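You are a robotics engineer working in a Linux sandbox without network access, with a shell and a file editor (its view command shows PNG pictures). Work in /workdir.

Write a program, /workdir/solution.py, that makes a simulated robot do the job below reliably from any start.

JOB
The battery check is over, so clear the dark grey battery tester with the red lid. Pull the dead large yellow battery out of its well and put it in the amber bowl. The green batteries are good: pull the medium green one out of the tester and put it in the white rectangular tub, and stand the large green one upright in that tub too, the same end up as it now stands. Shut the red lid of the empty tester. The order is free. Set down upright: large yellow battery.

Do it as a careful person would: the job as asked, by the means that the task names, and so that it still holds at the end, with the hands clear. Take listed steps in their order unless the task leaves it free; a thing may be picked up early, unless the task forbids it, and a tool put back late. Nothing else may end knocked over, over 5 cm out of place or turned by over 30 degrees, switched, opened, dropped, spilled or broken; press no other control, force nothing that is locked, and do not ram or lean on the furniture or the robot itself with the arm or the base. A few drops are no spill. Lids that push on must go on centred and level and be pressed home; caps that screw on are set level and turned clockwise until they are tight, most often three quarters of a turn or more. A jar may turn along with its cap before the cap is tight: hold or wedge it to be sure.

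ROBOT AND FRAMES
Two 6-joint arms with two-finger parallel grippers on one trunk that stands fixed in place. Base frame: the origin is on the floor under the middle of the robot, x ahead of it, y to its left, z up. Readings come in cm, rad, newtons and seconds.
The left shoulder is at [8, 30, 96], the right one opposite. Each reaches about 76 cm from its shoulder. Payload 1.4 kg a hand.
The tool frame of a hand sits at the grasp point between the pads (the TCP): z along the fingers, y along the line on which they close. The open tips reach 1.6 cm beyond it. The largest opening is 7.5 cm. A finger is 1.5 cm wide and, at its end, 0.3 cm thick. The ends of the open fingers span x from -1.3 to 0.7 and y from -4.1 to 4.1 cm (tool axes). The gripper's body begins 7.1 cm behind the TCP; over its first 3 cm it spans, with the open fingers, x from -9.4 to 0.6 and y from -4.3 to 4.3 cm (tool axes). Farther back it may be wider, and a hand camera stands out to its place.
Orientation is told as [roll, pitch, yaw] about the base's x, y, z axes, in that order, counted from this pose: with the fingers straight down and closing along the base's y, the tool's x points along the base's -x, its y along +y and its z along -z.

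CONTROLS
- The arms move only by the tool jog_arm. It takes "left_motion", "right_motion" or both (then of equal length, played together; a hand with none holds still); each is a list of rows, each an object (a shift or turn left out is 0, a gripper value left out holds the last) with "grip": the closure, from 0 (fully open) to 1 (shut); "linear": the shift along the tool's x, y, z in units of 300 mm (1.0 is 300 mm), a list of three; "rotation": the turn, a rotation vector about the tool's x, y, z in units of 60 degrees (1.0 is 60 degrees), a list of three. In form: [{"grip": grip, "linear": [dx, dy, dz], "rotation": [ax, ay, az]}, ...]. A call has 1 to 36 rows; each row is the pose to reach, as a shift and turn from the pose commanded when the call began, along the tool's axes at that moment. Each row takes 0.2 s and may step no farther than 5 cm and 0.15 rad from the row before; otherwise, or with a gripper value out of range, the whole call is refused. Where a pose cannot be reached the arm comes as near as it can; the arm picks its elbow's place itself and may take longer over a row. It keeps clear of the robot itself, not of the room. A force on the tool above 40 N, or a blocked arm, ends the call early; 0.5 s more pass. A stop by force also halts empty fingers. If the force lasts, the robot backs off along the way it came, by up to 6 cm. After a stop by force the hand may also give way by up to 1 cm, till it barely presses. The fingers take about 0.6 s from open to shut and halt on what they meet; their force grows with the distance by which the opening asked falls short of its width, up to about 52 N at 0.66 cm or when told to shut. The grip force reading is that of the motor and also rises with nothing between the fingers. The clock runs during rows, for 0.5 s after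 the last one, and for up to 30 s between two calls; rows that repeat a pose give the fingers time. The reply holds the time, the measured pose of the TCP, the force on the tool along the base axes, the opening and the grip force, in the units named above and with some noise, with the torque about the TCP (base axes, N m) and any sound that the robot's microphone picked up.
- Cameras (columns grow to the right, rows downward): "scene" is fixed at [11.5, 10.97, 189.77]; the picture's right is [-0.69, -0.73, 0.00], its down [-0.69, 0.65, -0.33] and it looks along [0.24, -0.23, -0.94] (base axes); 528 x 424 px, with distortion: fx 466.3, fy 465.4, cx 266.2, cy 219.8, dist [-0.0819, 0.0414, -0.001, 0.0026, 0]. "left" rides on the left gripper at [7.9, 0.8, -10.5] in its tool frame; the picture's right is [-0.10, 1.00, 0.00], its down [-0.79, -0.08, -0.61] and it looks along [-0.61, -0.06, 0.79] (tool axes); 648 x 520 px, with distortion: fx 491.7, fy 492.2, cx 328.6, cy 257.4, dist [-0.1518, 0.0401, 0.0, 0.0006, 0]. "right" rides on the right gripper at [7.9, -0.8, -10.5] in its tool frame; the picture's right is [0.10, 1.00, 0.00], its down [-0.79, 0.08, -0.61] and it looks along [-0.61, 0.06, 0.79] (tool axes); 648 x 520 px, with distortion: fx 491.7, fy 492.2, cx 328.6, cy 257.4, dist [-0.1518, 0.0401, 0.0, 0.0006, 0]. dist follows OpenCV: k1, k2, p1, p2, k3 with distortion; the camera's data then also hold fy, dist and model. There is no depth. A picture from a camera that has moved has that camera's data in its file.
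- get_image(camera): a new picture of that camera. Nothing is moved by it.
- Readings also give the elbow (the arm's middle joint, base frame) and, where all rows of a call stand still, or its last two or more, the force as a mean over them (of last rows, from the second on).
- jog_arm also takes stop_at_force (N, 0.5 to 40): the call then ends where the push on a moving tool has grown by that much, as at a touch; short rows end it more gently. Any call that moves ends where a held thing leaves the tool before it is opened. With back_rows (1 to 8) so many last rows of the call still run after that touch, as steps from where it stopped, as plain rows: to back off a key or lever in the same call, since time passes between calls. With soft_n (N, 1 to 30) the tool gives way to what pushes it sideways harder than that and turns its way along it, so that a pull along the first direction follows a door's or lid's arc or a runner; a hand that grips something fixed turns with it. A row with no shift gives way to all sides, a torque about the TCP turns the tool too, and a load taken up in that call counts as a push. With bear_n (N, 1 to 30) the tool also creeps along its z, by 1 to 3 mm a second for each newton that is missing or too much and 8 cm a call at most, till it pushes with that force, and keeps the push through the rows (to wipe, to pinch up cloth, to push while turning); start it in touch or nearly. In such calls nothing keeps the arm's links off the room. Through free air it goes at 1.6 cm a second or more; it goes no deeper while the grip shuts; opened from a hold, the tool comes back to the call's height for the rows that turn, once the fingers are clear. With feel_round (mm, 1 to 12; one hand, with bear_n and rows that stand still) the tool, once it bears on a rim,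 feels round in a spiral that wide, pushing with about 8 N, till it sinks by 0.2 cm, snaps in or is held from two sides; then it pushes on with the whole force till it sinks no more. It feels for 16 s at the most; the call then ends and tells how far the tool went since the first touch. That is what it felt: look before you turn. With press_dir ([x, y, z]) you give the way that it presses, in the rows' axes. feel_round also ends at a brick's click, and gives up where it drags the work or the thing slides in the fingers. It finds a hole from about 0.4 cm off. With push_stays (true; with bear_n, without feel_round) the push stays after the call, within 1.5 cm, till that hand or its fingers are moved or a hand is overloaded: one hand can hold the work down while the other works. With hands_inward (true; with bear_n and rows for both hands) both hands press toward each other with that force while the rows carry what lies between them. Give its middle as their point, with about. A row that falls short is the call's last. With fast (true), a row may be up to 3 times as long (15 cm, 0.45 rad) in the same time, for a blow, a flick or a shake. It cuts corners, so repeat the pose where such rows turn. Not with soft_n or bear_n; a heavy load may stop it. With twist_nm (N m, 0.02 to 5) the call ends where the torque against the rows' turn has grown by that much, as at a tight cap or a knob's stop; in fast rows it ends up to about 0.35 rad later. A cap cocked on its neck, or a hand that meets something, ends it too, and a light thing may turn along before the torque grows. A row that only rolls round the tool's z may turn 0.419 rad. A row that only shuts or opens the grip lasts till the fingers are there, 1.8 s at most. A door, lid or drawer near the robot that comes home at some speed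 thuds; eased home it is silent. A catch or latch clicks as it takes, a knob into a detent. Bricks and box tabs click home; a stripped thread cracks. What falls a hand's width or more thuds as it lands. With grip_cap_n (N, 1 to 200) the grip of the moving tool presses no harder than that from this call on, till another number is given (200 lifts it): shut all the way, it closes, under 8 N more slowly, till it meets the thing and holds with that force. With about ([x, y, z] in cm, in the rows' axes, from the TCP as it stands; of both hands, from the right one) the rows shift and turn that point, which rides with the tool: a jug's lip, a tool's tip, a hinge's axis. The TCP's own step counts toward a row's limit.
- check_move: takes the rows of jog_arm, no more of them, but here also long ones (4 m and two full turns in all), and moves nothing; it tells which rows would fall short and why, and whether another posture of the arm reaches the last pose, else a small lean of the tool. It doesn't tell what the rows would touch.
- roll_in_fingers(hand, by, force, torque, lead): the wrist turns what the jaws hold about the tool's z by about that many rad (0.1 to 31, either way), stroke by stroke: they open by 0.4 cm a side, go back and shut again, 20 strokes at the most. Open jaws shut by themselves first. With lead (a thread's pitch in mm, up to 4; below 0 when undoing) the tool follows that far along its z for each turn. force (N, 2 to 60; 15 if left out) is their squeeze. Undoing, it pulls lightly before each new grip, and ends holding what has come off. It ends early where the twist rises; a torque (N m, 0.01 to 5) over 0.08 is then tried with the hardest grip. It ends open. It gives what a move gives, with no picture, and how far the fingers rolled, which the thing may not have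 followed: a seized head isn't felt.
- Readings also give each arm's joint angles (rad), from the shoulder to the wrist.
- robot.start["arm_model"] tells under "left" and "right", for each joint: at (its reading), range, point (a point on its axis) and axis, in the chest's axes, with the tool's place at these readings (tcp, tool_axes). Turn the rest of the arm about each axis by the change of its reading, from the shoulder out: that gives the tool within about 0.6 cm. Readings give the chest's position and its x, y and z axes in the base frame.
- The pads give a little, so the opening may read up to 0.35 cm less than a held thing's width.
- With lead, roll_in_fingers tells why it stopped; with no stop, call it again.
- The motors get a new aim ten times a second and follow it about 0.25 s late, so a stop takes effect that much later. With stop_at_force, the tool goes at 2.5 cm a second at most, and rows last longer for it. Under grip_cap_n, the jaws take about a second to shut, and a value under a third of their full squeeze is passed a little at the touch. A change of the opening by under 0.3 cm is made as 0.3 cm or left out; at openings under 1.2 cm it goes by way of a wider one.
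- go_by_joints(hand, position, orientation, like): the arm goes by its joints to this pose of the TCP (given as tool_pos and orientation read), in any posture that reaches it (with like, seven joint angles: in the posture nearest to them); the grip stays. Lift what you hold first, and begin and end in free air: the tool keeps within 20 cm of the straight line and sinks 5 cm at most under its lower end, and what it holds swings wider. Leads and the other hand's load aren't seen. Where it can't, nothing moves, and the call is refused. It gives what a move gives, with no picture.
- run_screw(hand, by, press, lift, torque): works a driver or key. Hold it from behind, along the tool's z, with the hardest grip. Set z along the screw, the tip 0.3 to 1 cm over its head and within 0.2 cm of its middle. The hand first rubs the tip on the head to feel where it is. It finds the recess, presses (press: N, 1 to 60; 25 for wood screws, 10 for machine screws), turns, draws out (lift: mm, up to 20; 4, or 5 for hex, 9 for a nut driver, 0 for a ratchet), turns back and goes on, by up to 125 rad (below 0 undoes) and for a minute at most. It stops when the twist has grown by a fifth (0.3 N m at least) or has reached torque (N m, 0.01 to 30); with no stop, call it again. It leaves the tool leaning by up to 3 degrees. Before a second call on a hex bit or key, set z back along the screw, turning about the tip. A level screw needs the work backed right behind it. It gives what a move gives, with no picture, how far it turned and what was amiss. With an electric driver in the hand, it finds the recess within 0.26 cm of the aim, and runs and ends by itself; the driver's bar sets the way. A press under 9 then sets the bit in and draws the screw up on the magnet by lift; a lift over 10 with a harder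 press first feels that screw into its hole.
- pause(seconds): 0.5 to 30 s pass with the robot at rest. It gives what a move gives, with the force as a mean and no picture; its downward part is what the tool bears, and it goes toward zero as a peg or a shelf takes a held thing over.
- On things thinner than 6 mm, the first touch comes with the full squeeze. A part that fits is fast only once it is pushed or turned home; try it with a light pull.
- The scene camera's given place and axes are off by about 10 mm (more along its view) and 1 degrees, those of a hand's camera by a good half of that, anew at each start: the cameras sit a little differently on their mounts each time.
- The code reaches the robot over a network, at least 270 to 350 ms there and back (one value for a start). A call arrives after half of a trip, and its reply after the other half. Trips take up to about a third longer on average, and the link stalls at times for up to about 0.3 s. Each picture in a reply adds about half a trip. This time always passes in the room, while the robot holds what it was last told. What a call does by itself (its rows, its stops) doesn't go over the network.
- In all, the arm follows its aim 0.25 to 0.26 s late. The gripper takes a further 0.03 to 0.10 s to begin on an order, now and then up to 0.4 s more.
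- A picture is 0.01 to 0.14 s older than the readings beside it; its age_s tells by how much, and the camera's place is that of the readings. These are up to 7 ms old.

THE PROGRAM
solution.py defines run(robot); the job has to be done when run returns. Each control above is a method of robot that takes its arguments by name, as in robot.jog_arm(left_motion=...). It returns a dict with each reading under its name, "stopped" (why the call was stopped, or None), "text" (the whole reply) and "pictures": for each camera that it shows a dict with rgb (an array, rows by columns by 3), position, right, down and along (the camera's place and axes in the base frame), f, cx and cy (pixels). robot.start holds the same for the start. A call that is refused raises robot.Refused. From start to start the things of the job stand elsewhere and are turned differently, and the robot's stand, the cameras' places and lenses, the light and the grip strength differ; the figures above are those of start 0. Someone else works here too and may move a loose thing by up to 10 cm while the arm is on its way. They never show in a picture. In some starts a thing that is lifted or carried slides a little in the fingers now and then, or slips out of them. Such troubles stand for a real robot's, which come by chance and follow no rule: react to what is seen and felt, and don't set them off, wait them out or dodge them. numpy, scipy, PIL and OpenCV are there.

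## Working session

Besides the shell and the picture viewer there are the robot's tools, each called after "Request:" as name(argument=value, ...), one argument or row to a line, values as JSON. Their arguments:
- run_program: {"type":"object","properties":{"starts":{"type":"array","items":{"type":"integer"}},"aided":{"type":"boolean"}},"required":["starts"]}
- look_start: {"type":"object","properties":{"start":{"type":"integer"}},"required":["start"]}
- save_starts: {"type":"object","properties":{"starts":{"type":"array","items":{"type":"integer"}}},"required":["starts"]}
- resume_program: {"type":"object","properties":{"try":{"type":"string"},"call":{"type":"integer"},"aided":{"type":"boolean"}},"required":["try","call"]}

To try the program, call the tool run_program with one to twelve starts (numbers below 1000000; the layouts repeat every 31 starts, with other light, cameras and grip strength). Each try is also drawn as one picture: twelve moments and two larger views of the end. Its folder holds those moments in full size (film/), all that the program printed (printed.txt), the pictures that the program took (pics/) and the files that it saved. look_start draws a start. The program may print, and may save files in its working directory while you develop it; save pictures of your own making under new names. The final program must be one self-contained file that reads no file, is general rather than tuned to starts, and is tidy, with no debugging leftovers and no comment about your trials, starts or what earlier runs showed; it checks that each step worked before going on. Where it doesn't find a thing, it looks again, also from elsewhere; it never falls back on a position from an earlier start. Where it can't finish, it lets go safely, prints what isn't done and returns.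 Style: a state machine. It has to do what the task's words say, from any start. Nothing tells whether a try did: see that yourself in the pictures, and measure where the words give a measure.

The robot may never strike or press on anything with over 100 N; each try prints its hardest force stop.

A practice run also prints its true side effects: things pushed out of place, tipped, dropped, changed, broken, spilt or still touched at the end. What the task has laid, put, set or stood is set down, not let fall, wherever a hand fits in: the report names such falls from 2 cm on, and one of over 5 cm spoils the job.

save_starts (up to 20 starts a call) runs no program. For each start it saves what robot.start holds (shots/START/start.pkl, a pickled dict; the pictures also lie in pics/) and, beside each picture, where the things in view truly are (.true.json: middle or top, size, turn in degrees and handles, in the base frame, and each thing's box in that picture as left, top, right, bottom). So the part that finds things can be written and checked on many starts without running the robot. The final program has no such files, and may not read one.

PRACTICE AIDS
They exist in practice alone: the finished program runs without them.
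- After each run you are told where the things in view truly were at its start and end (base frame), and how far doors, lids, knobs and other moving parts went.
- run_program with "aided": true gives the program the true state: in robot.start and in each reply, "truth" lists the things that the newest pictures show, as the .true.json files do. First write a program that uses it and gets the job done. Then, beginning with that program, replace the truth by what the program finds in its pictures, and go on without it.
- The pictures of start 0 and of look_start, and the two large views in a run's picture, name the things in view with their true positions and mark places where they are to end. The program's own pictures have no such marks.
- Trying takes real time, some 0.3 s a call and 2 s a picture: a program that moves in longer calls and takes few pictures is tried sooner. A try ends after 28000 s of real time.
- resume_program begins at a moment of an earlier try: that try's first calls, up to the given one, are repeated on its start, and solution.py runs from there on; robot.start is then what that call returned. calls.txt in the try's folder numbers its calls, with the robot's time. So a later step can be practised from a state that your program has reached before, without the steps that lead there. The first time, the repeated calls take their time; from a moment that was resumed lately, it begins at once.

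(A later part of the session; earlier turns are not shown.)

```bash
cd /workdir && cat src/40_things.py
```

```text
# ---------------------------------------------------------------- the things of the job

class Cell:
    """A battery. Its pose is that of its middle, with z toward the banded end."""

    def __init__(self, name, colour, radius, length, label, well, home, upright):
        self.name, self.colour, self.radius, self.length = name, colour, radius, length
        self.label, self.well, self.home, self.upright = label, well, home, upright
        self.in_well, self.set_down, self.ends_known = well is not None, False, True
        self.pose = self.last_place = None
        self.model = Model(self.parts(np.zeros(3), "bare"))
        self.rims = np.array([radius * heading(angle) + share * length * UP
                              for angle in np.arange(8) * 45 * DEG for share in (-0.5, 0, 0.5)])

    def lose(self, place):
        self.in_well, self.pose, self.last_place = False, None, place

    def height(self, pose):
        """How high the middle is over the floor when the battery rests like this."""
        return self.length / 2 * abs(pose.R[2, 2]) + self.radius * norm(pose.R[:2, 2])

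    def parts(self, middle, ends):
        """The label, the band above it and the metal foot."""
        foot, top = middle[2] - self.length / 2, middle[2] + self.length / 2
        return [Cylinder(self.colour, self.radius, foot + 0.04, foot + self.label, middle[:2]),
                Cylinder(ends, self.radius, foot + self.label, top - 0.15, middle[:2]),
                Cylinder(ends, self.radius - 0.03, foot, foot + 0.04, middle[:2])]


class Tester:
    """The battery tester. Its frame lies on the counter under the lid's hinge, x pointing behind it."""

    NAME, LEAST_SCORE = "tester", 0.5
    HINGE = np.array([0, 0, 7.7])
    MIDDLE = np.array([-3, 0, 5.0])
    LID_OPEN = 100 * DEG
    BODY = [Box("dark", [-7.89, -5.97, 0], [0.38, 5.97, 1.07]),
            Box("dark", [-7.89, -5.97, 1], [-5.93, 5.97, 2.52]),
            Box("dark", [-0.4, -2.93, 1], [0.4, 2.93, 7.2]),
            Box("pale", [-7.6, -5.21, 2.52], [-5.83, 1.55, 2.54]),
            Cylinder("dark", 2.13, 1, 2.79, (-3, 3.4)),
            Cylinder("dark", 1.68, 1, 3.93, (-3, -0.8)),
            Cylinder("dark", 1.08, 1, 3.8, (-3, -4.09))]

    def __init__(self):
        self.pose, self.lid = None, self.LID_OPEN

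    def lid_parts(self, angle):
        pose = Pose(self.HINGE, rot([0, angle, 0]))
        return [Box("red", [-4.56, -5.51, -0.11], [0.29, 5.51, 0.15], pose),
                Box("red", [-6.17, -1.44, -0.11], [-4.46, 1.44, 0.15], pose)]

    def on_lid(self, angle, far):
        """The point of the lid's middle line that far from the hinge, in the tester's frame."""
        return self.HINGE + far * np.array([-np.cos(angle), 0, np.sin(angle)])

    def model(self, cells, lid=None):
        held = [part for cell in cells if cell.in_well for part in cell.parts(cell.well, "plain")]
        return Model(self.BODY + self.lid_parts(self.lid if lid is None else lid) + held)

    def blocks(self):
        """Back, front, half width and height of the base, the wells and the lid."""
        tab = self.on_lid(self.lid, 6.2)
        return [(0.4, -7.9, 6, 2.5), (0.4, -5.1, 5.5, 3.9), (max(0.4, tab[0]), min(-0.4, tab[0]), 5.5, tab[2] + 0.2)]

    def depth(self, points):
        """How far inside the base the points lie, seen from above."""
        return ([4.15, 6] - np.abs(self.pose.inner(points)[..., :2] + [3.75, 0])).min(-1)


class Tub:
    """The white rectangular tub, with its long side along x."""

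    NAME, LEAST_SCORE = "tub", 0.47
    HALF = np.array([10.0, 7.0])
    HEIGHT, FLOOR, WALL = 4.0, 0.4, 0.8
    WALLS = Model([Box("plain", [-10, -7, 0], [10, -6.7, 4]), Box("plain", [-10, 6.7, 0], [10, 7, 4]),
                   Box("plain", [-10, -7, 0], [-9.7, 7, 4]), Box("plain", [9.7, -7, 0], [10, 7, 4])])

    def __init__(self):
        self.pose = None

    def spots(self):
        return self.pose.outer([[x, y, self.FLOOR] for x in (-5.5, -4, -2, 0, 2, 4, 5.5) for y in (-2.5, 0, 2.5)])

    def depth(self, points):
        """How far inside the rim the points lie, seen from above."""
        return (self.HALF - np.abs(self.pose.inner(points)[..., :2])).min(-1)


class Bowl:
    """The shallow amber bowl."""

    NAME, LEAST_SCORE = "bowl", 0.55
    RADIUS, HEIGHT, FLOOR, WALL = 9.8, 4.5, 0.9, 2.0

    def __init__(self):
        self.pose = None

    def spots(self):
        ring = [2 * heading(angle) for angle in np.arange(8) * 45 * DEG]
        return self.pose.outer([0 * UP] + ring) + self.FLOOR * UP

    def depth(self, points):
        """How far inside the rim the points lie, seen from above."""
        return self.RADIUS - norm(self.pose.inner(points)[..., :2])


def job_cells():
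    return [Cell("large green battery", "green", 1.62, 6.1, 4.8, None, "tub", True),
            Cell("large yellow battery", "yellow", 1.62, 6.1, 4.85, np.array([-3, 3.4, 4.25]), "bowl", True),
            Cell("medium green battery", "green", 1.27, 5.0, 3.9, np.array([-3, -0.8, 4.8]), "tub", False)]


def sight_tester(view, model, guess, span):
    """Fit the tester in a hand's picture, searching span pixels round the guess."""
    shift, _ = slide(view, model, guess, span, 4)
    middle = guess.outer(Tester.MIDDLE)
    turn = view.camera.R @ (np.array([-shift[1], shift[0], 0]) / view.focal[0])
    guess = guess.turned(turn, view.camera.p)
    return fit([(view, model)], guess, guess.outer(Tester.MIDDLE), spread_of([1.5] * 3, [0.08] * 3))


def lid_angle(view, tester, pose):
    """The angle at which the lid's outline meets most red edges."""
    def match(angle):
        _, pixels, normals, ranks = trace(view, tester.model([], angle), pose)
        red = (ranks == 0) & view.shows(pixels)
        inner, outer = (sample(view.maps["red"], pixels[red] + side * normals[red]) for side in (-2.5, 2.5))
        return (inner - outer).sum() / (red.sum() + 20)

    return max(np.arange(0, 101) * DEG, key=match)


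def sight_cell(view, cell, guess, shifts, turns, axes=np.eye(3)):
    """Fit a battery in a hand's picture near a guess; shifts and turns (in these axes) tell how near."""
    ray = guess.p - view.camera.p
    pixels_per_cm = view.focal[0] / norm(ray)
    labels, spread = view.label_view(cell.colour, norm(ray)), spread_of(shifts, turns, axes)
    starts = []
    for scale in (0.86, 0.93, 1, 1.07, 1.15):
        start = guess.shifted((scale - 1) * ray)
        shift, contrast = slide(labels, cell.model, start, 1.5 * pixels_per_cm, max(2, int(pixels_per_cm / 12)))
        starts.append((contrast, start.shifted(view.camera.R[:, :2] @ shift * scale / pixels_per_cm)))
    reaches = np.maximum(3, np.round(pixels_per_cm * np.array([0.4, 0.3, 0.2, 0.14, 0.1])))
    fits = [fit([(labels, cell.model)], guess, guess.p, spread, reaches, start)
            for _, start in sorted(starts, key=lambda pair: pair[0])[-3:]]
    pose, found = max(fits, key=lambda pair: pair[1] - 0.02 * norm((pair[0].p - guess.p) @ axes / shifts) ** 2)
    return pose, found * (colour_share(view, cell.model, pose, 0) > 0.25)


def stands(pose):
    return pose.R[2, 2] > 0.975


def lies(pose):
    return abs(pose.R[2, 2]) < 0.25


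def sight_resting(view, cell, guess, doubt):
    """Fit a battery that stands, lies or leans within doubt cm of a guess."""
    turns = [0.02, 0.02, 0] if stands(guess) else [0.06, 0.06, 0.25] if lies(guess) else [0.2, 0.2, 0.2]
    pose, found = sight_cell(view, cell, guess, [doubt, doubt, 0.6], turns)
    return level(pose.p) if stands(pose) else pose, found


def end_for_end(cell, pose):
    """The pose that leaves the label where it is and has the band at its other end."""
    return pose.turned(np.pi * pose.R[:, 0], pose.outer([0, 0, (cell.label - cell.length) / 2]))


def band_contrast(view, cell, pose):
    """How clearly the outline of the band shows, or None if it is out of view."""
    points, pixels, normals, ranks = trace(view, cell.model, pose)
    band = (ranks == Model.BARE) & (points[:, 2] > cell.label - cell.length / 2 + 0.3) & view.sees(pose.outer(points))
    if band.sum() < 8:
        return None
    across = pixels[band, None] + np.arange(-4, 4.1, 0.5)[:, None] * normals[band, None]
    profile = sample(view.maps["bare"], across)
    fall = profile[:, :-4] - profile[:, 4:]
    near = np.exp(-0.5 * (norm(points[band, None] - points[band]) / 0.35) ** 2)
    return np.minimum(np.abs(near @ fall / near.sum(1, keepdims=True)).max(1), 0.2).mean()


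def end_evidence(view, cell):
    """How much a picture says that a lying battery has its band where it is thought to be, not at the other end."""
    sights = [sight_resting(view, cell, guess, 1) for guess in (cell.pose, end_for_end(cell, cell.pose))]
    contrasts = [band_contrast(view, cell, pose) for pose, _ in sights]
    if None in contrasts:
        return 0
    broadside = norm(np.cross(unit(cell.pose.p - view.camera.p), cell.pose.R[:, 2])) ** 2
    return broadside * (sights[0][1] - sights[1][1] + 3 * (contrasts[0] - contrasts[1]))


def spot_cell(view, cell, pixel, floor):
    """Fit a battery to a patch of its colour. Standing is taken as likelier than lying, and that than leaning."""
    distance = norm(view.on_plane(pixel, floor + cell.radius) - view.camera.p)
    labels, pixels_per_cm = view.label_view(cell.colour, distance), view.focal[0] / distance

    def guess(tilt, yaw):
        pose = Pose(0 * UP, rot(yaw * DEG * UP) @ rot([0, tilt * DEG, 0]))
        to_middle = (cell.length - cell.label) / 2 * pose.R[:, 2]
        label = view.on_plane(pixel, floor + cell.height(pose) - to_middle[2])
        pose = pose.shifted(label + to_middle)
        shift, contrast = slide(labels, cell.model, pose, 2 * pixels_per_cm, max(2, int(pixels_per_cm / 7)))
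        shifted = view.on_plane(pixel + shift, label[2])
        return contrast, pose if shifted is None else pose.shifted(shifted - label)

    groups = [[guess(0, 0)], [guess(90, yaw) for yaw in range(0, 360, 20)],
              [guess(tilt, yaw) for tilt in (30, 55, 125) for yaw in range(0, 360, 30)]]
    sights = [sight_resting(view, cell, pose, 3) for group in groups
              for _, pose in sorted(group, key=lambda pair: pair[0])[-3:]]
    return max(sights, key=lambda pair: pair[1] + 0.16 * stands(pair[0]) + 0.1 * lies(pair[0]))


def colour_share(view, model, pose, index):
    """How much of a round part shows its colour, where the picture should show that part."""
    part, eye = model.parts[index], pose.inner(view.camera.p)
    across = np.linspace(-0.8, 0.8, 7) * part.radius
    points = np.stack(np.meshgrid(across, across, np.linspace(*part.ends, 12)[1:-1]), -1).reshape(-1, 3)
    points = points[norm(points[:, :2]) < 0.85 * part.radius] + part.centre
    pixels = view.project(pose.outer(points))
    seen = view.sees(pose.outer(points)) & (model.cast(eye, points)[1] == index)
    return np.mean(sample(view.maps[part.colour], pixels[seen]) > 0.35) if seen.sum() > 10 else 0.0


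def blobs(view, colour, least, known=()):
    """Middle pixel and area of each patch of a colour, the largest first. Known batteries are left out."""
    mask = ((view.maps[colour] > 0.4) & ~view.hidden).astype(np.uint8)
    for cell in known:
        corners = view.project(cell.pose.outer(1.15 * cell.rims)).astype(np.int32)
        cv2.fillConvexPoly(mask, cv2.convexHull(corners), 0)
    mask = cv2.morphologyEx(mask, cv2.MORPH_CLOSE, np.ones((5, 5), np.uint8))
    _, _, stats, middles = cv2.connectedComponentsWithStats(mask)
    areas = stats[1:, cv2.CC_STAT_AREA]
    return [(middles[1 + i], areas[i]) for i in np.argsort(-areas) if areas[i] >= least]
```

```bash
cd /workdir && cat src/50_scene.py
```

```text
# ---------------------------------------------------------------- the scene camera

class SceneView(View):
    """A picture from the fixed camera, in which the arms hide a part."""

    def __init__(self, picture, hands):
        super().__init__(picture)
        mask = np.zeros(self.hidden.shape, np.uint8)
        for hand in hands:
            for centre, radius in hand.body():
                pixels = (radius + (0.7 if hand.calibrated else 2)) * self.focal[0] / self.camera.inner(centre)[2]
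                cv2.circle(mask, tuple(int(value) for value in self.project(centre)), int(pixels), 1, -1)
        self.hidden = mask > 0


class Chart:
    """The counter as seen from straight above, true to scale at one height."""

    STEP, BORDER = 0.25, 14

    def __init__(self, view, height, middle=(55, 0), half=(25, 55)):
        self.places = self.grid(*np.add(half, self.BORDER)) + [middle[0], middle[1], COUNTER + height]
        self.pixels = view.project(self.places).astype(np.float32)
        self.seen = np.float32(view.shows(self.pixels))

    def grid(self, *half):
        x, y = (np.arange(-round(far / self.STEP), round(far / self.STEP) + 1) * self.STEP for far in half)
        return np.stack(np.meshgrid(x, y, [0.0], indexing="ij"), -1)[:, :, 0]

    def draw(self, image):
        return cv2.remap(np.float32(image), self.pixels, None, cv2.INTER_LINEAR)

    def mean(self, layer, kernel):
        """The layer's mean under a kernel that is set on every place. It shrinks where little is seen."""
        kernel = np.float32(kernel / np.abs(kernel).sum())
        total, weight = (cv2.filter2D(np.float32(image), -1, mask, borderType=cv2.BORDER_CONSTANT)
                         for image, mask in ((layer * self.seen, kernel), (self.seen, np.abs(kernel))))
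        return total / (0.85 * weight + 0.15)

    def peak(self, score):
        inside = (slice(int(self.BORDER / self.STEP), -int(self.BORDER / self.STEP)),) * 2
        best = np.unravel_index(score[inside].argmax(), score[inside].shape)
        return score[inside][best], np.r_[self.places[inside][best][:2], COUNTER]


def find_bowl(view, *region):
    """The bowl is an orange disc. Gives how well it shows, and its pose."""
    chart = Chart(view, Bowl.HEIGHT - 0.3, *region)
    radius = norm(chart.grid(12, 12)) - Bowl.RADIUS
    orange = chart.draw(view.maps["orange"])
    rim = chart.mean(orange, (-2 < radius) & (radius < -0.2)) - chart.mean(orange, (0 < radius) & (radius < 1.8))
    score, place = chart.peak(0.7 * rim + 0.3 * chart.mean(orange, radius < 0))
    return score, level(place)


def find_tub(view, *region):
    """The tub is a rectangle of straight edges round a pale, smooth floor. Gives how well it shows, and its pose."""
    chart = Chart(view, Tub.HEIGHT - 0.3, *region)
    light = chart.draw(view.maps["pale"])
    slope = np.gradient(light, axis=0) + 1j * np.gradient(light, axis=1)
    lines = slope ** 2 / (np.abs(slope) ** 2 + 0.02 ** 2)
    grid, options = chart.grid(13, 13), []
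    plain = (np.abs(slope) < 0.02) & (light > np.percentile(light, 90) - 0.55)
    floor = chart.mean(plain, norm(grid) < Tub.HALF[1] - 2)
    for yaw in np.arange(0, 180, 4) * DEG:
        inside = Tub.HALF - np.abs(level(0 * UP, yaw).inner(grid)[..., :2])
        band = np.exp(-0.5 * ((inside.min(-1) - 0.2) / 0.35) ** 2) * np.sign(inside[..., 1] - inside[..., 0])
        score, place = chart.peak(chart.mean((lines * np.exp(-2j * yaw)).real, band) * ramp(floor, 0, 0.6))
        options.append((score, level(place, yaw)))
    return max(options, key=lambda option: option[0])


def find_tester(view, model, lid):
    """The tester is fitted with the middle of its lid on each red patch. Gives how well it shows, and its pose."""
    starts = []
    for pixel, _ in blobs(view, "red", 25)[:8]:
        place = view.on_plane(pixel, COUNTER + lid[2])
        for yaw in np.arange(-180, 180, 15) * DEG if place is not None else ():
            guess = level(place - rot(yaw * UP) @ lid, yaw)
            shift, contrast = slide(view, model, guess, 10, 1)
            starts.append((contrast, guess.shifted(view.on_plane(pixel + shift, place[2]) - place)))
    options = [fit([(view, model)], guess, guess.outer(Tester.MIDDLE), spread_of([2, 2, 0], [0, 0, 0.2]), (6, 4, 3, 3))[::-1]
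               for _, guess in sorted(starts, key=lambda pair: pair[0])[-4:]]
    return max(options, key=lambda option: option[0], default=(0, None))


def above_or_beside(height, top, beside):
    """Distance from an upright solid, given the height of a point and how far it is beside the solid."""
    above = height - top
    return np.where((above > 0) & (beside > 0), np.hypot(above, beside), np.maximum(above, beside))


class Scene:
    """What is known of the things on the counter, and how pictures update it."""

    def __init__(self, robot, hands):
        self.robot, self.hands, self.cells = robot, hands, job_cells()
        self.tester, self.tub, self.bowl = Tester(), Tub(), Bowl()
        self.counter = None

    # ---- what is known

    def home(self, cell):
        return getattr(self, cell.home)

    def others(self, cell):
        return [other for other in self.cells if other is not cell and other.pose is not None]

    def is_done(self, cell):
        return (cell.set_down and cell.pose is not None and self.home(cell).depth(cell.pose.p) > 0
                and (stands(cell.pose) or not cell.upright))

    def floor_at(self, points):
        in_bowl = self.bowl.depth(points)
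        return (COUNTER + Tub.FLOOR * (self.tub.depth(points) > 0) + 2.5 * (self.tester.depth(points) > 0.5)
                + (Bowl.FLOOR + 3 * ramp(-in_bowl, -5, 0) ** 2) * (in_bowl > 0.5))

    def room(self, points, cell):
        """How far the points are from walls, tester and other batteries, less the doubt about their places."""
        high, rooms = points[..., 2] - COUNTER, []
        for home in (self.tub, self.bowl):
            beside = np.abs(home.depth(points) - home.WALL / 2) - home.WALL / 2
            rooms.append(above_or_beside(high, home.HEIGHT, beside) - 0.7)
        for other in self.others(cell):
            if not (other.in_well and cell.in_well):
                local = other.pose.inner(points)
                beside = norm(local[..., :2]) - other.radius
                rooms.append(above_or_beside(np.abs(local[..., 2]), other.length / 2, beside) - 0.4)
        x, y, _ = np.moveaxis(self.tester.pose.inner(points), -1, 0)
        for back, front, wide, top in self.tester.blocks()[:1 if cell.in_well else 3]:
            rooms.append(above_or_beside(high, top, np.max([x - back, front - x, np.abs(y) - wide], 0)) - 0.3)
        return np.min(rooms, 0)

    def is_counter(self, spot):
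        """Whether the counter, which is much paler than the floor, reaches well round this spot."""
        view = self.counter
        ring = view.project([spot + far * heading(angle) for far in (3, 4.5) for angle in np.arange(12) * 30 * DEG])
        pale = np.percentile(view.maps["pale"], 90) - 0.6
        return np.mean(view.shows(ring) & (sample(view.maps["pale"], ring) > pale)) > 0.9

    # ---- the tester, the tub and the bowl

    def look(self):
        return SceneView(self.robot.get_image(camera="scene")["pictures"]["scene"], self.hands)

    def find(self, view, thing, *region):
        if thing is self.tester:
            return max((find_tester(view, thing.model(self.cells, lid), thing.on_lid(lid, 2.5))
                        for lid in {thing.lid, Tester.LID_OPEN}), key=lambda option: option[0])
        return (find_tub if thing is self.tub else find_bowl)(view, *region)

    def relocate(self, thing, pose):
        """Give a thing a new pose. The batteries in it go along."""
        for cell in self.cells:
            if thing is self.tester and cell.in_well:
                cell.pose = level(pose.outer(cell.well))
            elif thing is self.home(cell) and self.is_done(cell) and norm(pose.p - thing.pose.p) > 1:
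                cell.pose = cell.pose.shifted(pose.p - thing.pose.p)
        thing.pose = pose

    def survey(self, view, things):
        """Find these things anew. Gives those that did not show."""
        missing = []
        for thing in things:
            score, pose = self.find(view, thing)
            if score > thing.LEAST_SCORE:
                self.relocate(thing, pose)
            else:
                missing.append(thing)
        return missing

    def follow(self, home):
        """Look whether the tub or bowl, which the arm may partly hide, has been moved. If so, take its new place."""
        view = self.look()
        (here, _), (best, pose) = (self.find(view, home, home.pose.p, (far, far)) for far in (1.5, 12))
        moved = best > max(here + 0.15, home.LEAST_SCORE)
        if moved:
            self.relocate(home, pose)
        return moved

    def see_tester(self, view, model=None):
        """Update the tester from a hand's picture. Gives its pose as this picture shows it."""
        model, known = model or self.tester.model(self.cells), self.tester.pose
        pose, found = fit([(view, model)], known, known.outer(Tester.MIDDLE), spread_of([1] * 3, [0.02, 0.02, 0.04]))
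        if found < 0.6:
            pose, found = max((pose, found), sight_tester(view, model, known, 240), key=lambda pair: pair[1])
        if found < 0.5:
            raise Setback("the tester is not where it was")
        upright = level(0 * UP, bearing(pose.R[:, 0]))
        self.tester.pose = upright.shifted(pose.outer(Tester.MIDDLE) - upright.outer(Tester.MIDDLE))
        for cell in self.cells:
            if cell.in_well:
                cell.pose = level(pose.outer(cell.well))
        return pose

    def see_lid(self, view):
        self.tester.lid = lid_angle(view, self.tester, self.see_tester(view, Model(Tester.BODY)))

    # ---- the batteries

    def see_well(self, view, cell):
        """Update the tester, and look whether this battery is in its well."""
        pose = self.see_tester(view)
        cell.in_well = colour_share(view, Model(cell.parts(cell.well, "plain") + Tester.BODY), pose, 0) > 0.15
        cell.pose = level(pose.outer(cell.well)) if cell.in_well else None
        return cell.in_well

    def screen(self, view, cell):
        """Tell the view what may hide a part of this battery."""
        view.screens = [(Tub.WALLS, self.tub.pose), (self.tester.model([]), self.tester.pose)]
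        view.screens += [(other.model, other.pose) for other in self.others(cell)]

    def off_floor(self, cell, pose):
        """How far a battery in this pose is from the height at which it would rest there."""
        return abs(pose.p[2] - self.floor_at(pose.p) - cell.height(pose))

    def see_cell(self, view, cell):
        """Update a battery from a hand's picture. Gives whether it is about where it was."""
        place = cell.pose.p
        if cell.in_well:
            there = self.see_well(view, cell)
        else:
            self.screen(view, cell)
            cell.pose, found = sight_resting(view, cell, cell.pose, 1.5)
            there = found > 0.5 and self.off_floor(cell, cell.pose) < 2.5
        if not there:
            cell.lose(place)
        return there

    def spot(self, view, cell):
        """Search a hand's picture for a lost battery. One that the picture's edge cuts off needs another look."""
        self.screen(view, cell)
        for pixel, area in blobs(view, cell.colour, 150, self.others(cell))[:5]:
            middle = view.on_plane(pixel, COUNTER + 2.5)
            if middle is None or norm(middle - view.camera.p) > 60 or view.on_plane(pixel, COUNTER + 7) is None:
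                continue
            if 0.15 < area / (2 * cell.radius * cell.label * (view.focal[0] / norm(middle - view.camera.p)) ** 2) < 2.5:
                pose, found = spot_cell(view, cell, pixel, self.floor_at(middle))
                if found > 0.55 and self.off_floor(cell, pose) < 1.7:
                    cell.last_place = pose.p
                    if view.shows(view.project(pose.outer(cell.rims))).mean() > 0.85:
                        cell.pose, cell.ends_known = pose, stands(pose)
                    return

    def take_stock(self, view):
        """Check the loose batteries that a hand's picture should show, and search it for the lost ones."""
        for cell in self.cells:
            if cell.pose is not None and not cell.in_well:
                self.screen(view, cell)
                if view.sees(cell.pose.outer(cell.rims)).mean() > 0.6 and norm(cell.pose.p - view.camera.p) < 42:
                    self.see_cell(view, cell)
        for cell in self.cells:
            if cell.pose is None:
                self.spot(view, cell)

    def patches(self, cell):
        """Places where the scene camera shows the colour of a lost battery, the likeliest first."""
        view = self.look()
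        near = self.tester.pose.p if cell.last_place is None else cell.last_place
        places = [view.on_plane(pixel, COUNTER + cell.radius)
                  for pixel, area in blobs(view, cell.colour, 15, self.others(cell)) if area < 900]
        return sorted((place for place in places if norm(place - near) < 35), key=lambda place: norm(place - near))
```

```bash
cd /workdir && cat src/60_plan.py
```

```text
# ---------------------------------------------------------------- planning

Grasp = namedtuple("Grasp", "cost hand axes")
Place = namedtuple("Place", "cost spot axes final")


def hand_spheres(opening):
    """Spheres (x, y, z, radius in the tool frame) that cover the fingers, the gripper and its camera."""
    half = opening / 2
    finger = np.array([[0.2, half + 0.1, 1.3, 0.4], [0.1, half + 0.3, -1, 0.6], [-1.5, half + 0.3, -1, 0.6],
                       [-0.3, half + 0.8, -3, 1.0], [-0.6, half + 1.2, -5, 1.3], [-4, half + 1.2, -5, 1.3],
                       [-1.4, 3, -9, 2.1], [-7.4, 3, -9, 2.1]])
    return np.vstack([finger, finger * [1, -1, 1, 1], [[8.6, 0, -11.4, 2.2], [4, 0, -11.5, 1.2]]])


def cheapest(options):
    return min(options, key=lambda option: option.cost)


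def askew(pose, axes):
    """The angle by which a battery in this pose is not square to the line on which the fingers close."""
    return np.arcsin(min(1, abs(pose.R[:, 2] @ axes[:, 1])))


class Planner:
    """Chooses the hand and its axes for a grasp, the spot where the battery is set down, and the way there."""

    TILTS = np.arange(30, 69, 2.5) * DEG
    TURNS = np.array([0, -10, 10, -20, 20, -30, 30, -40, 40]) * DEG
    DEPTH, SHORT = 1.5, 0.3
    PIVOT, SQUARE = 2.0, 12 * DEG
    CARRY_HEIGHT = 6.2

    def __init__(self, hands, scene):
        self.hands, self.scene = hands, scene

    def rooms(self, poses, opening, cell, held=None):
        """The room that the hand, with the battery if it is held, has in each of these poses."""
        spheres = hand_spheres(opening)
        if held:
            spheres = np.vstack([spheres, np.c_[held.outer(cell.rims), np.zeros(len(cell.rims))]])
        points = np.array([pose.outer(spheres[:, :3]) for pose in poses])
        over_floor = points[..., 2] - self.scene.floor_at(points) + 2 * (spheres[:, 2] > -4)
        return (np.minimum(self.scene.room(points, cell), over_floor) - spheres[:, 3]).min(1)

    def cost(self, hand, poses, opening, cell):
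        margin = hand.margin(*poses)
        if margin < 0.4:
            return np.inf
        room = self.rooms(poses, opening, cell).min()
        return 0.5 * max(0, 2.5 - margin) + 2 * max(0, 1 - room) + 10 * max(0, -room)

    # ---- taking hold

    def opening(self, cell, axes):
        if cell.in_well or stands(cell.pose):
            return 2 * cell.radius + (0.8 if cell.in_well else 2.6)
        skew = askew(cell.pose, axes)
        return min(FULL_OPENING, (2 * cell.radius + 2 * np.sin(skew)) / np.cos(skew) + 1.6)

    def tip_room(self, cell, axes):
        """How far behind the axis of a fallen battery the TCP has to stay for the fingertips to clear the floor."""
        dip = np.abs(axes[2]) @ [0.65, self.opening(cell, axes) / 2 + 0.27, 1.6]
        height = cell.height(cell.pose) + self.will_pivot(cell, axes) * self.PIVOT * cell.pose.R[2, 2]
        return max(0.85, (dip + 0.25 - height) / -axes[2, 2])

    def will_pivot(self, cell, axes):
        return cell.upright and not stands(cell.pose) and askew(cell.pose, axes) < self.SQUARE

    def standing_grip(self, cell, middle, axes):
        return Pose(middle + (cell.length / 2 - self.DEPTH) * UP - self.SHORT * ahead(axes), axes)

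    def approach(self, cell, axes):
        """Poses to look from, to pause just before the battery, and to grip it."""
        if stands(cell.pose):
            grip = self.standing_grip(cell, cell.pose.p, axes)
            before = grip.shifted(-3.6 * ahead(axes))
        else:
            point = cell.pose.outer(self.will_pivot(cell, axes) * self.PIVOT * UP)
            grip = Pose(point - self.tip_room(cell, axes) * axes[:, 2], axes)
            before = grip.shifted(-3 * axes[:, 2] + 1.5 * UP)
        if cell.in_well:
            return grip.shifted(6 * UP - 7 * ahead(axes)), before, grip
        tilt = np.arccos(-axes[2, 2])
        axes = rot(np.clip(tilt - 42 * DEG, 0, 12 * DEG) * np.cross(UP, ahead(axes))) @ axes
        look = Pose(cell.pose.p - axes @ [-2.5, 0, 11.5], axes)
        return look.shifted(max(0, COUNTER + 9 - look.p[2]) * UP), before, grip

    def well_cost(self, cell, yaw):
        """The fingers pass best between two batteries when the neighbour lies a little farther off."""
        turn = wrap(yaw - bearing(self.scene.tester.pose.R[:, 0]))
        for other in self.scene.others(cell):
            if other.in_well:
                away = turn * np.sign(other.well[1] - cell.well[1]) / DEG
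                return (away - 8) ** 2 / 400 if -16 < away < 30 else np.inf
        return (turn / DEG) ** 2 / 1500 if abs(turn) < 36 * DEG else np.inf

    def rate(self, cell, hand, axes, liking):
        if liking < np.inf:
            poses = self.approach(cell, axes)
            lifted = poses[2].shifted((3 if stands(cell.pose) else 5) * UP)
            liking += self.cost(hand, poses + (lifted,), self.opening(cell, axes), cell)
        return Grasp(liking, hand, axes)

    def standing_grasps(self, cell, hand):
        """The best grasp at each lean of the tool."""
        radial = hand.radial(cell.pose.p)
        likings = [0.8 * abs(turn) + (self.well_cost(cell, radial + turn) if cell.in_well else 0) for turn in self.TURNS]
        return [cheapest(self.rate(cell, hand, tool_axes(radial + turn, tilt), liking + abs(tilt - 45 * DEG))
                         for turn, liking in zip(self.TURNS, likings)) for tilt in self.TILTS]

    def lying_grasps(self, cell, hand):
        """The best grasp at each lean of the tool. Fingers that close askew turn the battery square."""
        grasps = []
        for tilt in np.arange(10, 56, 5) * DEG:
            options = [Grasp(np.inf, hand, None)]
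            for turn in np.arange(-60, 61, 15) * DEG:
                upright = tool_axes(hand.radial(cell.pose.p) + turn, tilt)
                x, y, _ = cell.pose.R[:, 2] @ upright
                for roll in np.array([1, 0.75, 0.5, 0.25, 0]) * np.arctan(y / (x or 1e-9)):
                    axes = upright @ rot(roll * UP)
                    skew, slope = askew(cell.pose, axes), abs(axes[2, 1])
                    if skew < 42 * DEG and self.tip_room(cell, axes) < 1.3:
                        liking = 5 * skew ** 2 + (8 if lies(cell.pose) else 1) * slope ** 2
                        liking += 0.6 * abs(turn) + 0.3 * abs(roll)
                        options.append(self.rate(cell, hand, axes, liking))
            grasps.append(cheapest(options))
        return grasps

    # ---- setting down

    def stance(self, cell, held, spot, axes):
        """The tool's pose, turned least from these axes, in which the held battery rests on the spot."""
        axis = axes @ held.R[:, 2]
        standing = cell.upright or axis[2] > 0.7
        axes = rot(between(axis, UP if standing else without(axis, UP))) @ axes
        return Pose(spot + (cell.length / 2 if standing else cell.radius) * UP - axes @ held.p, axes)

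    def place_cost(self, cell, hand, held, spot, axes):
        down = self.stance(cell, held, spot, axes)
        return self.cost(hand, (down, down.shifted(5.5 * UP)), 2 * cell.radius + 1.8, cell)

    def place(self, cell, hand, held, axes, spots, final):
        """The best of the (spot, liking) pairs for setting down a battery that is held with these axes."""
        best = Place(np.inf, None, None, final)
        for spot, liking in sorted(spots, key=lambda pair: pair[1]):
            for turn in np.array([0, -20, 20, -40, 40]) * DEG:
                cost = liking + 0.8 * abs(turn)
                if cost < best.cost:
                    turned = rot((hand.radial(spot) + turn - bearing(axes[:, 2])) * UP) @ axes
                    cost += self.place_cost(cell, hand, held, spot, turned)
                    best = cheapest([best, Place(cost, spot, turned, final)])
        return best

    def elbow_room(self, cell, spot):
        gaps = [norm((other.pose.p - spot)[:2]) for other in self.scene.others(cell)]
        return max(0, 7.5 - min(gaps, default=9)) ** 2 / 2

    def home_spots(self, cell, hand):
        """Spots in the battery's home. One that leaves room for another battery is liked better."""
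        scene, home = self.scene, self.scene.home(cell)
        shared = any(other is not cell and other.home == cell.home and not scene.is_done(other) for other in scene.cells)
        spots = []
        for spot in home.spots():
            off = home.pose.inner(spot)
            liking = 0.6 * max(0, 6 - home.depth(spot)) + 0.05 * norm(off[:2]) + self.elbow_room(cell, spot)
            if shared:
                liking += max(0, 4 - abs(off[0])) - 0.08 * (spot - home.pose.p) @ heading(hand.radial(spot)) + 0.5
            spots.append((spot, liking))
        return spots

    def relay_spots(self, cell):
        """Free spots on the counter from which the hand on the home's side can take the battery on."""
        scene = self.scene
        base = min((hand.arm.base for hand in self.hands), key=lambda base: norm(base - scene.home(cell).pose.p))
        spots = []
        for x in range(-21, 0, 3):
            for y in range(-18, 19, 3):
                spot = np.r_[scene.tester.pose.p[:2] + [x, y], COUNTER]
                room = -max(thing.depth(spot) for thing in (scene.tub, scene.bowl, scene.tester))
                if room > 3.5 and scene.is_counter(spot):
                    far = norm((spot - base)[:2])
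                    spots.append((spot, 3 + 0.4 * max(0, 7 - room) + 0.3 * max(0, far - 54) + self.elbow_room(cell, spot)))
        return spots

    def best_place(self, cell, hand, held, axes):
        home = self.place(cell, hand, held, axes, self.home_spots(cell, hand), True)
        if home.cost < 3:
            return home
        return cheapest([home, self.place(cell, hand, held, axes, self.relay_spots(cell), False)])

    def onward(self, cell, hand, held, axes):
        """What it costs to get a battery home from this hold, and whether it has to swing upright in the fingers."""
        rise = (axes @ held.R)[2, 2]
        swung = 4 + 8 * axes[2, 1] ** 2 if cell.upright and not stands(cell.pose) else np.inf
        firm = self.best_place(cell, hand, held, axes).cost if rise > 0.4 or not cell.upright else np.inf
        return min(swung, firm), swung < firm

    def plan(self, cell, present):
        """The grasp that is cheapest together with its place, or None. The present hand is liked better."""
        best, least = None, 30
        grasps = [grasp._replace(cost=grasp.cost + (0 if hand is present else 0.4)) for hand in self.hands
                  for grasp in (self.standing_grasps if stands(cell.pose) else self.lying_grasps)(cell, hand)]
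        for grasp in sorted(grasps, key=lambda grasp: grasp.cost):
            if grasp.cost < least:
                held = squared(self.approach(cell, grasp.axes)[2].inverse() @ cell.pose)
                cost = grasp.cost + self.onward(cell, grasp.hand, held, grasp.axes)[0]
                if cost < least:
                    best, least = grasp, cost
        return best

    # ---- carrying

    def route(self, cell, hand, held, down):
        """Poses that take the held battery over its spot with most room, and no higher than is needed."""
        def at_height(pose, height):
            return pose.shifted((COUNTER + height - (pose @ held).outer(cell.rims)[:, 2].min()) * UP)

        start, best, least = hand.goal, None, np.inf
        for height in self.CARRY_HEIGHT + np.array([0, 2.5, 5]):
            for back, bow in ((0, 0), (4, 0), (0, 6), (4, 6), (4, 12)):
                first = at_height(start.shifted(-back * ahead(start.R)), height)
                last = at_height(down, height)
                middle = first.toward(last, 0.5)
                middle = hand.within_reach(middle.shifted(-bow * heading(hand.radial(middle.p))))
                way = [first, middle, last, at_height(down, self.CARRY_HEIGHT)]
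                poses = [a.toward(b, share) for a, b in zip(way, way[1:])
                         for share in np.linspace(0, 1, int(norm(b.p - a.p) / 1.5) + 1, endpoint=False)]
                cost = 0.5 * (height - self.CARRY_HEIGHT) + 0.1 * (back + bow)
                cost += (np.maximum(0, 1.5 - self.rooms(poses, 2 * cell.radius, cell, held)) ** 2).sum()
                if cost < least and hand.margin(*poses) > 0:
                    best, least = way, cost
        if best is None:
            raise Setback(f"there is no way for the {cell.name}")
        return best


def squared(held):
    """A battery's pose in the tool frame once the closing fingers have centred it and turned it square."""
    axis = held.R[:, 2]
    return Pose(held.p * [1, 0, 1], rot(between(axis, axis * [1, 0, 1])) @ held.R)
```

```bash
cd /workdir && cat src/70_job.py
```

```text
# ---------------------------------------------------------------- the state machine

class Job:
    """Each state is a method that does its step, checks it and returns the next state."""

    CELL_TRIES, LID_TRIES, SETBACKS = 14, 6, 30

    def __init__(self, robot):
        self.hands = [Hand(robot, side) for side in ("left", "right")]
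        self.scene = Scene(robot, self.hands)
        self.cells, self.tester = self.scene.cells, self.scene.tester
        self.planner = Planner(self.hands, self.scene)
        self.hand = self.hands[0]
        self.cell = self.axes = self.opening = self.place = self.held = None
        self.lid_shut, self.inspected, self.tries = False, [], Counter()

    def run(self):
        state, setbacks = self.wake, 0
        while state:
            try:
                state = state()
            except Setback as setback:
                print(f"{state.__name__}: {setback}")
                setbacks += 1
                state = self.recover if setbacks < self.SETBACKS else self.give_up if setbacks < self.SETBACKS + 3 else None
        left = [f"the {cell.name} is not set down in the {cell.home}" for cell in self.cells if not self.scene.is_done(cell)]
        left += [] if self.lid_shut else ["the lid is not shut"]
        print("Not done: " + "; ".join(left) if left else "The job is done.")

    # ---- moves that the states share

    def clear_of(self, hand, pose):
        """A pose drawn back from this one and high enough to travel at."""
        return hand.within_reach(pose.shifted(max(0, COUNTER + 15 - pose.p[2]) * UP - 3 * heading(hand.radial(pose.p))))

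    def withdraw(self, hand):
        """Lift the hand from among the things."""
        if hand.goal.p[2] < COUNTER + 9:
            hand.swing(hand.within_reach(hand.goal.shifted(5 * UP - 1.5 * ahead(hand.goal.R))), pace=1.0)
        if hand.goal.p[2] < COUNTER + 14:
            hand.swing(self.clear_of(hand, hand.goal), FULL_OPENING)

    def park(self, hand):
        yaw = np.sign(hand.arm.base[1]) * 35 * DEG
        rest = Pose(hand.arm.base * [1, 1, 0] + 24 * heading(yaw) + (COUNTER + 17) * UP, tool_axes(yaw, 30 * DEG))
        if norm(hand.goal.p - rest.p) > 2:
            self.withdraw(hand)
            hand.swing(rest)

    def take(self, hand):
        """Make this the working hand, with the other one out of its way."""
        for other in self.hands:
            if other is not hand:
                self.park(other)
        self.hand = hand

    def nearest_hand(self, place):
        return min(self.hands, key=lambda hand: norm(hand.arm.base - place))

    def travel(self, pose):
        self.withdraw(self.hand)
        self.hand.swing(self.clear_of(self.hand, pose), FULL_OPENING)
        self.hand.move(pose)

    def look_at(self, target, distance, turn=0.0):
        """Bring the working hand to where its camera shows the target just under the fingertips."""
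        hand = self.hand
        self.withdraw(hand)
        for share, far in product((1, 0.7, 0.4, 0), np.arange(distance, 44, 2.0)):
            yaw = hand.radial(target) + share * turn
            place = target * [1, 1, 0] - far * heading(yaw) + (COUNTER + 15.5) * UP
            tilt = np.arctan2(far + 13, place[2] + 3 - target[2]) - 26 * DEG
            pose = Pose(place, tool_axes(yaw, max(tilt, 25 * DEG)))
            if hand.margin(pose) > 1 and (self.tester.pose is None or self.tester.depth(place) < -3):
                hand.swing(pose, FULL_OPENING)
                return hand.look()
        raise Setback("there is no pose to look from")

    def holds(self):
        return -0.55 < self.hand.width - 2 * self.cell.radius < 0.25

    def see_held(self, *swings):
        """Update how the battery sits in the fingers. It may have swung round the pads by one of these angles."""
        if not self.holds():
            raise Setback(f"the {self.cell.name} is not in the fingers")
        view = self.hand.look()
        guesses = [view.tool @ self.held.turned([0, swing, 0], 0.85 * UP) for swing in swings or [0]]
        pose, found = max((sight_cell(view, self.cell, guess, [0.7, 0.2, 0.7], [0.04, 0.15, 0.04], view.tool.R)
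                           for guess in guesses), key=lambda pair: pair[1])
        if found > 0.45:
            self.held = view.tool.inverse() @ pose

    def swing_to_hang(self):
        """The turn round the pads that would leave the held battery hanging straight."""
        return between(self.held.R[:, 2] * [1, 0, 1], self.hand.pose.R[2] * [1, 0, 1])[1]

    # ---- states: getting to know the place

    def wake(self):
        for hand in self.hands:
            self.park(hand)
        return self.survey

    def survey(self):
        """Map the counter. What the scene camera does not show is looked for with the hands."""
        scene, self.cell = self.scene, None
        for hand in self.hands:
            self.park(hand)
        scene.counter = scene.look()
        missing = scene.survey(scene.counter, [scene.tester, scene.tub, scene.bowl])
        for side in (30, 0, -30):
            if missing:
                target = np.array([58, side, COUNTER])
                self.take(self.nearest_hand(target))
                missing = scene.survey(self.look_at(target, 22), missing)
        if missing:
            raise Setback(f"the {missing[0].NAME} was not found")
        return self.calibrate

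    def calibrate(self):
        """Measure the errors of each hand against the tester."""
        scene = self.scene
        for hand in self.hands:
            if not hand.calibrated:
                self.take(hand)
                view = self.look_at(self.tester.pose.outer(Tester.MIDDLE), 17)
                hand.grip(4.2)
                hand.mount, found = fit_mount(hand, [view, hand.look()])
                if found < 0.45:
                    raise Setback("the fingers were not found in the picture")
                view.place()
                seen, found = sight_tester(view, self.tester.model(self.cells), self.tester.pose, 200)
                score, now = scene.find(scene.look(), self.tester)
                if found < 0.55 or (score > Tester.LEAST_SCORE and norm(now.p - self.tester.pose.p) > 1.5):
                    raise Setback("the tester is not where it was")
                hand.calibrate(view, seen, self.tester.pose)
                view.place()
                for cell in self.cells:
                    if cell.pose is None:
                        scene.spot(view, cell)
        return self.choose

    def choose(self):
        """Loose batteries come first, since they may stand in the way of those in the tester."""
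        todo = [cell for cell in self.cells if not self.scene.is_done(cell) and self.tries[cell] < self.CELL_TRIES]
        self.cell = next((cell for cell in todo if cell.pose is None), None)
        if self.cell:
            return self.search
        self.cell = next((cell for cell in todo if cell.upright and not cell.ends_known), None)
        if self.cell:
            return self.examine
        if not todo:
            empty = not any(cell.in_well for cell in self.cells)
            return self.check_lid if empty and not self.lid_shut and self.tries["lid"] < self.LID_TRIES else self.inspect
        loose = [cell for cell in todo if not cell.in_well][:1]
        plans = [(cell, self.planner.plan(cell, self.hand)) for cell in loose or todo]
        self.cell, grasp = min(plans, key=lambda pair: pair[1].cost if pair[1] else np.inf)
        self.tries[self.cell] += 1 if grasp else 4
        if not grasp:
            raise Setback(f"no hand can take the {self.cell.name}")
        self.take(grasp.hand)
        self.axes = grasp.axes
        return self.aim

    def search(self):
        """Look where the scene camera shows the battery's colour, in its well, where it was last, and all round."""
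        cell, scene = self.cell, self.scene
        self.tries[cell] += 1
        targets = scene.patches(cell)[:3] + [cell.last_place] * (cell.last_place is not None)
        targets += [self.tester.pose.p + [x, y, 0] for x, y in ((-16, -8), (-16, 8), (-10, -22), (-10, 22), (3, -12), (3, 12))]
        for target in targets:
            target = np.r_[target[:2], COUNTER + 2]
            hands = sorted(self.hands, key=lambda hand: norm(hand.arm.base - target))
            for hand in hands if norm(hands[1].arm.base - target) < 66 else hands[:1]:
                self.take(hand)
                view = self.look_at(target, 13, (0, 25, -25)[self.tries[cell] % 3] * DEG)
                if cell.well is not None and self.tester.depth(target) > -2 and scene.see_well(view, cell):
                    return self.choose
                scene.take_stock(view)
                if cell.pose is not None:
                    return self.choose
        self.tries[cell] += 4
        raise Setback(f"the {cell.name} was not found")

    def examine(self):
        """Look at a fallen battery from the side until it is clear which end was up."""
        cell, evidence = self.cell, 0
        self.tries[cell] += 1
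        axis = bearing(cell.pose.R[:, 2])
        views = [(hand, turn) for hand in self.hands if norm(hand.arm.base - cell.pose.p) < 66
                 for turn in np.array([-45, -20, 0, 20, 45]) * DEG]
        views.sort(key=lambda pair: abs(np.cos(pair[0].radial(cell.pose.p) + pair[1] - axis)) + 0.4 * (pair[0] is not self.hand))
        for count, (hand, turn) in enumerate(views[:5]):
            self.take(hand)
            view = self.look_at(cell.pose.p, 9, turn)
            if not self.scene.see_cell(view, cell):
                raise Setback(f"the {cell.name} is not where it was")
            evidence += end_evidence(view, cell)
            if evidence < 0:
                cell.pose, evidence = end_for_end(cell, cell.pose), -evidence
            if count > 0 and evidence > 0.4:
                break
        cell.ends_known = True
        return self.choose

    # ---- states: moving a battery

    def aim(self):
        """Look at the battery from close by; plan anew if it is not where it was thought to be."""
        cell, planned = self.cell, self.cell.pose
        self.travel(self.planner.approach(cell, self.axes)[0])
        if not self.scene.see_cell(self.hand.look(), cell):
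            raise Setback(f"the {cell.name} is not where it was")
        moved = norm(cell.pose.p - planned.p) > 2 or cell.pose.R[:, 2] @ planned.R[:, 2] < np.cos(10 * DEG)
        return self.choose if moved else self.reach

    def reach(self):
        """Line the fingers up just before the battery, then put them round it."""
        cell, hand = self.cell, self.hand
        self.opening = self.planner.opening(cell, self.axes)
        _, before, grip = self.planner.approach(cell, self.axes)
        hand.move(before.shifted(UP - ahead(self.axes)), opening=self.opening)
        for _ in range(4):
            hand.move(before, pace=0.6)
            hand.settle()
            planned = cell.pose.p
            if not self.scene.see_cell(hand.look(), cell) or norm(cell.pose.p - planned) > 2:
                raise Setback(f"the {cell.name} has moved")
            _, before, grip = self.planner.approach(cell, self.axes)
            off = without(hand.pose.p - before.p, unit(grip.p - before.p))
            if abs(off @ self.axes[:, 1]) < 0.2 and norm(off) < 0.45:
                break
        hand.move(grip, pace=0.5)
        hand.settle(0.25)
        return self.close

    def close(self):
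        cell, hand = self.cell, self.hand
        held = squared(hand.pose.inverse() @ cell.pose)
        fallen = cell.upright and not stands(cell.pose) and self.planner.onward(cell, hand, held, hand.pose.R)[1]
        hand.grip(0, 15 if fallen else 200)
        if not self.holds():
            raise Setback(f"the fingers did not close on the {cell.name}")
        if fallen and not self.planner.will_pivot(cell, self.axes):
            self.tries[cell] += 1
            cell.pose = hand.pose @ held
            hand.grip(2 * cell.radius + 1.6)
            hand.move(self.planner.approach(cell, self.axes)[1], pace=0.6)
            return self.reach if self.tries[cell] < self.CELL_TRIES else self.choose
        self.held, cell.set_down, self.inspected = held, False, []
        return self.hang if fallen else self.lift

    def lift(self):
        cell, hand = self.cell, self.hand
        hand.move(hand.goal.shifted(3 * UP), pace=0.5)
        hand.settle(0.4)
        self.see_held()
        cell.in_well = False
        return self.carry

    def hang(self):
        """Lift a fallen battery by its top in a pinch so light that it swings upright."""
        cell, hand, low = self.cell, self.hand, self.hand.goal
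        for _ in range(5):
            hand.grip(2 * cell.radius + 0.7)
            hand.grip(0, 1)
            hand.grip(0, 1)
            if self.holds() and hand.squeeze < 3.2:
                break
        hand.move(low.shifted(5 * UP), pace=0.5)
        self.see_held(*np.linspace(0, 1, 5) * self.swing_to_hang())
        if abs(self.swing_to_hang()) > 35 * DEG:
            hand.move(low, pace=0.5)
            self.held = None
            raise Setback(f"the {cell.name} did not swing upright")
        pivot = hand.goal.outer(0.85 * UP)
        cell.pose = level(pivot - self.planner.PIVOT * UP)
        grasp = cheapest(self.planner.standing_grasps(cell, hand))
        if grasp.cost < 10:
            hand.move(Pose(pivot - 0.85 * grasp.axes[:, 2], grasp.axes), pace=1.0)
        hand.grip(0)
        self.see_held(*self.swing_to_hang() + np.array([-25, 0, 25]) * DEG)
        return self.carry

    def carry(self):
        """Take the battery over its home, or over a spot where the other hand can take it on."""
        cell, hand, planner, home = self.cell, self.hand, self.planner, self.scene.home(self.cell)
        self.scene.follow(home)
        self.place = planner.best_place(cell, hand, self.held, hand.goal.R)
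        if self.place.spot is None:
            raise Setback(f"there is no spot for the {cell.name}")
        down = planner.stance(cell, self.held, self.place.spot, self.place.axes)
        hand.move(*planner.route(cell, hand, self.held, down))
        hand.settle(0.4)
        self.see_held()
        if self.place.final and self.scene.follow(home):
            raise Setback(f"the {home.NAME} has been moved")
        if planner.place_cost(cell, hand, self.held, self.place.spot, self.place.axes) > self.place.cost + 3:
            raise Setback(f"the {cell.name} has shifted in the fingers")
        return self.lower

    def lower(self):
        hand, down = self.hand, self.planner.stance(self.cell, self.held, self.place.spot, self.place.axes)
        hand.move(down.shifted(1.5 * UP), pace=1.0)
        hand.settle(0.25)
        if not hand.touch_down(5.6):
            raise Setback(f"the {self.cell.name} met no floor")
        if hand.pose.p[2] > down.p[2] + 2:
            raise Setback(f"the {self.cell.name} met something above the floor")
        return self.release

    def release(self):
        cell, hand = self.cell, self.hand
        pose = hand.pose @ self.held
        hand.move(hand.goal.shifted(0.5 * (hand.pose.p[2] - hand.goal.p[2]) * UP))
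        self.opening = 2 * cell.radius + 1.8
        hand.grip(self.opening)
        cell.pose, cell.set_down, self.held = level(pose.p) if stands(pose) else pose, True, None
        return self.verify

    def verify(self):
        cell = self.cell
        view = self.look_at(cell.pose.p, 11)
        if not self.scene.see_cell(view, cell):
            raise Setback(f"the {cell.name} did not stay as it was set down")
        return self.choose

    # ---- states: the lid

    def on_tab(self, angle, tilt, hook, above):
        """The pose in which the shut fingers lie on the end of the lid's tab and reach past it by hook."""
        tester = self.tester
        square = bearing(tester.pose.R[:, 0])
        axes = tool_axes(square + 0.6 * wrap(self.hand.radial(tester.pose.p) - square), tilt)
        return Pose(tester.pose.outer(tester.on_lid(angle, 6.17)) - axes @ [0.65, 0, 1.6 - hook] + above * UP, axes)

    def steepest_tilt(self, angle, hook, above):
        for tilt in np.arange(45, 90, 3) * DEG:
            if self.hand.margin(self.on_tab(angle, tilt, hook, above)) > 1.2:
                return tilt
        raise Setback("the lid is out of reach")

    def check_lid(self):
        """Measure the lid's angle. Until the catch has taken it, the lid rests a little ajar."""
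        tester = self.tester
        self.tries["lid"] += 1
        self.take(self.nearest_hand(tester.pose.p))
        self.scene.see_lid(self.look_at(tester.pose.outer(Tester.MIDDLE), 14))
        self.lid_shut = tester.lid < (8 if self.hand.heard_click else 1.5) * DEG
        self.hand.heard_click = False
        if self.lid_shut or self.tries["lid"] >= self.LID_TRIES:
            return self.choose
        return self.pull_lid if tester.lid > 12 * DEG else self.press_lid

    def pull_lid(self):
        """Hook the fingers over the tab and draw the lid down along its arc."""
        hand, tester = self.hand, self.tester
        tilt = self.steepest_tilt(tester.lid, 2.2, 2.5)
        low_tilt, bear = max(self.steepest_tilt(0, 1.8, 2), min(tilt, 55 * DEG)), 1.5 + self.tries["lid"]
        arc = [self.on_tab(share * Tester.LID_OPEN, low_tilt + share * (tilt - low_tilt), 1 + 1.2 * share,
                           -0.8 - (bear - 0.8) * share) for share in np.linspace(tester.lid / Tester.LID_OPEN, 0, 11)]
        over = self.on_tab(tester.lid, tilt, 2.2, 2.5)
        hand.swing(self.clear_of(hand, over.shifted(UP - 4 * ahead(over.R))), 0)
        hand.move(hand.within_reach(over.shifted(UP)), over, pace=1.0)
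        hand.settle(0.3)
        tester.lid = 0
        hand.move(*arc, pace=0.6)
        return self.check_lid if hand.heard_click else self.press_lid

    def press_lid(self):
        """Set the fingertips on the tab and press harder and harder until the catch clicks."""
        hand, hook = self.hand, 1.8 - 0.15 * self.tries["lid"]
        over = self.on_tab(0, self.steepest_tilt(0, hook, 3.2), hook, 3.2)
        if norm(hand.goal.p - over.p) > 7:
            hand.swing(self.clear_of(hand, over), 0)
        hand.move(over, pace=1.0)
        hand.settle(0.25)
        if hand.touch_down(5) and hand.pose.p[2] > over.p[2] - 3.6:
            hand.press((10, 17, 24, 30, 35))
        return self.check_lid

    # ---- states: ending

    def inspect(self):
        """Look once more at all that was set down."""
        scene = self.scene
        for hand in self.hands:
            self.park(hand)
        scene.survey(scene.look(), [scene.tub, scene.bowl])
        for cell in self.cells:
            if scene.is_done(cell) and cell not in self.inspected:
                self.inspected.append(cell)
                self.take(self.nearest_hand(cell.pose.p))
                if not scene.see_cell(self.look_at(cell.pose.p, 11), cell) or not scene.is_done(cell):
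                    raise Setback(f"the {cell.name} is no longer in its place")
        return self.finish

    def finish(self):
        for hand in self.hands:
            self.park(hand)

    def let_go(self):
        """Open the fingers. A battery that they still hold is first lowered onto what is under it."""
        cell, hand = self.cell, self.hand
        if self.held is not None:
            held, self.held = self.held, None
            if self.holds():
                hand.touch_down(12)
                cell.set_down = True
            cell.lose((hand.pose @ held).p)
        if cell and self.opening and hand.width < self.opening:
            hand.grip(self.opening)

    def recover(self):
        """Go on with a battery that is still held; otherwise get clear and take stock."""
        cell, hand = self.cell, self.hand
        if self.held is not None and self.holds() and self.tries[cell] < self.CELL_TRIES:
            self.tries[cell] += 1
            hand.grip(0)
            return self.lift if cell.in_well else self.carry
        self.let_go()
        return self.survey

    def give_up(self):
        self.let_go()
        return self.finish


def run(robot):
    Job(robot).run()
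```

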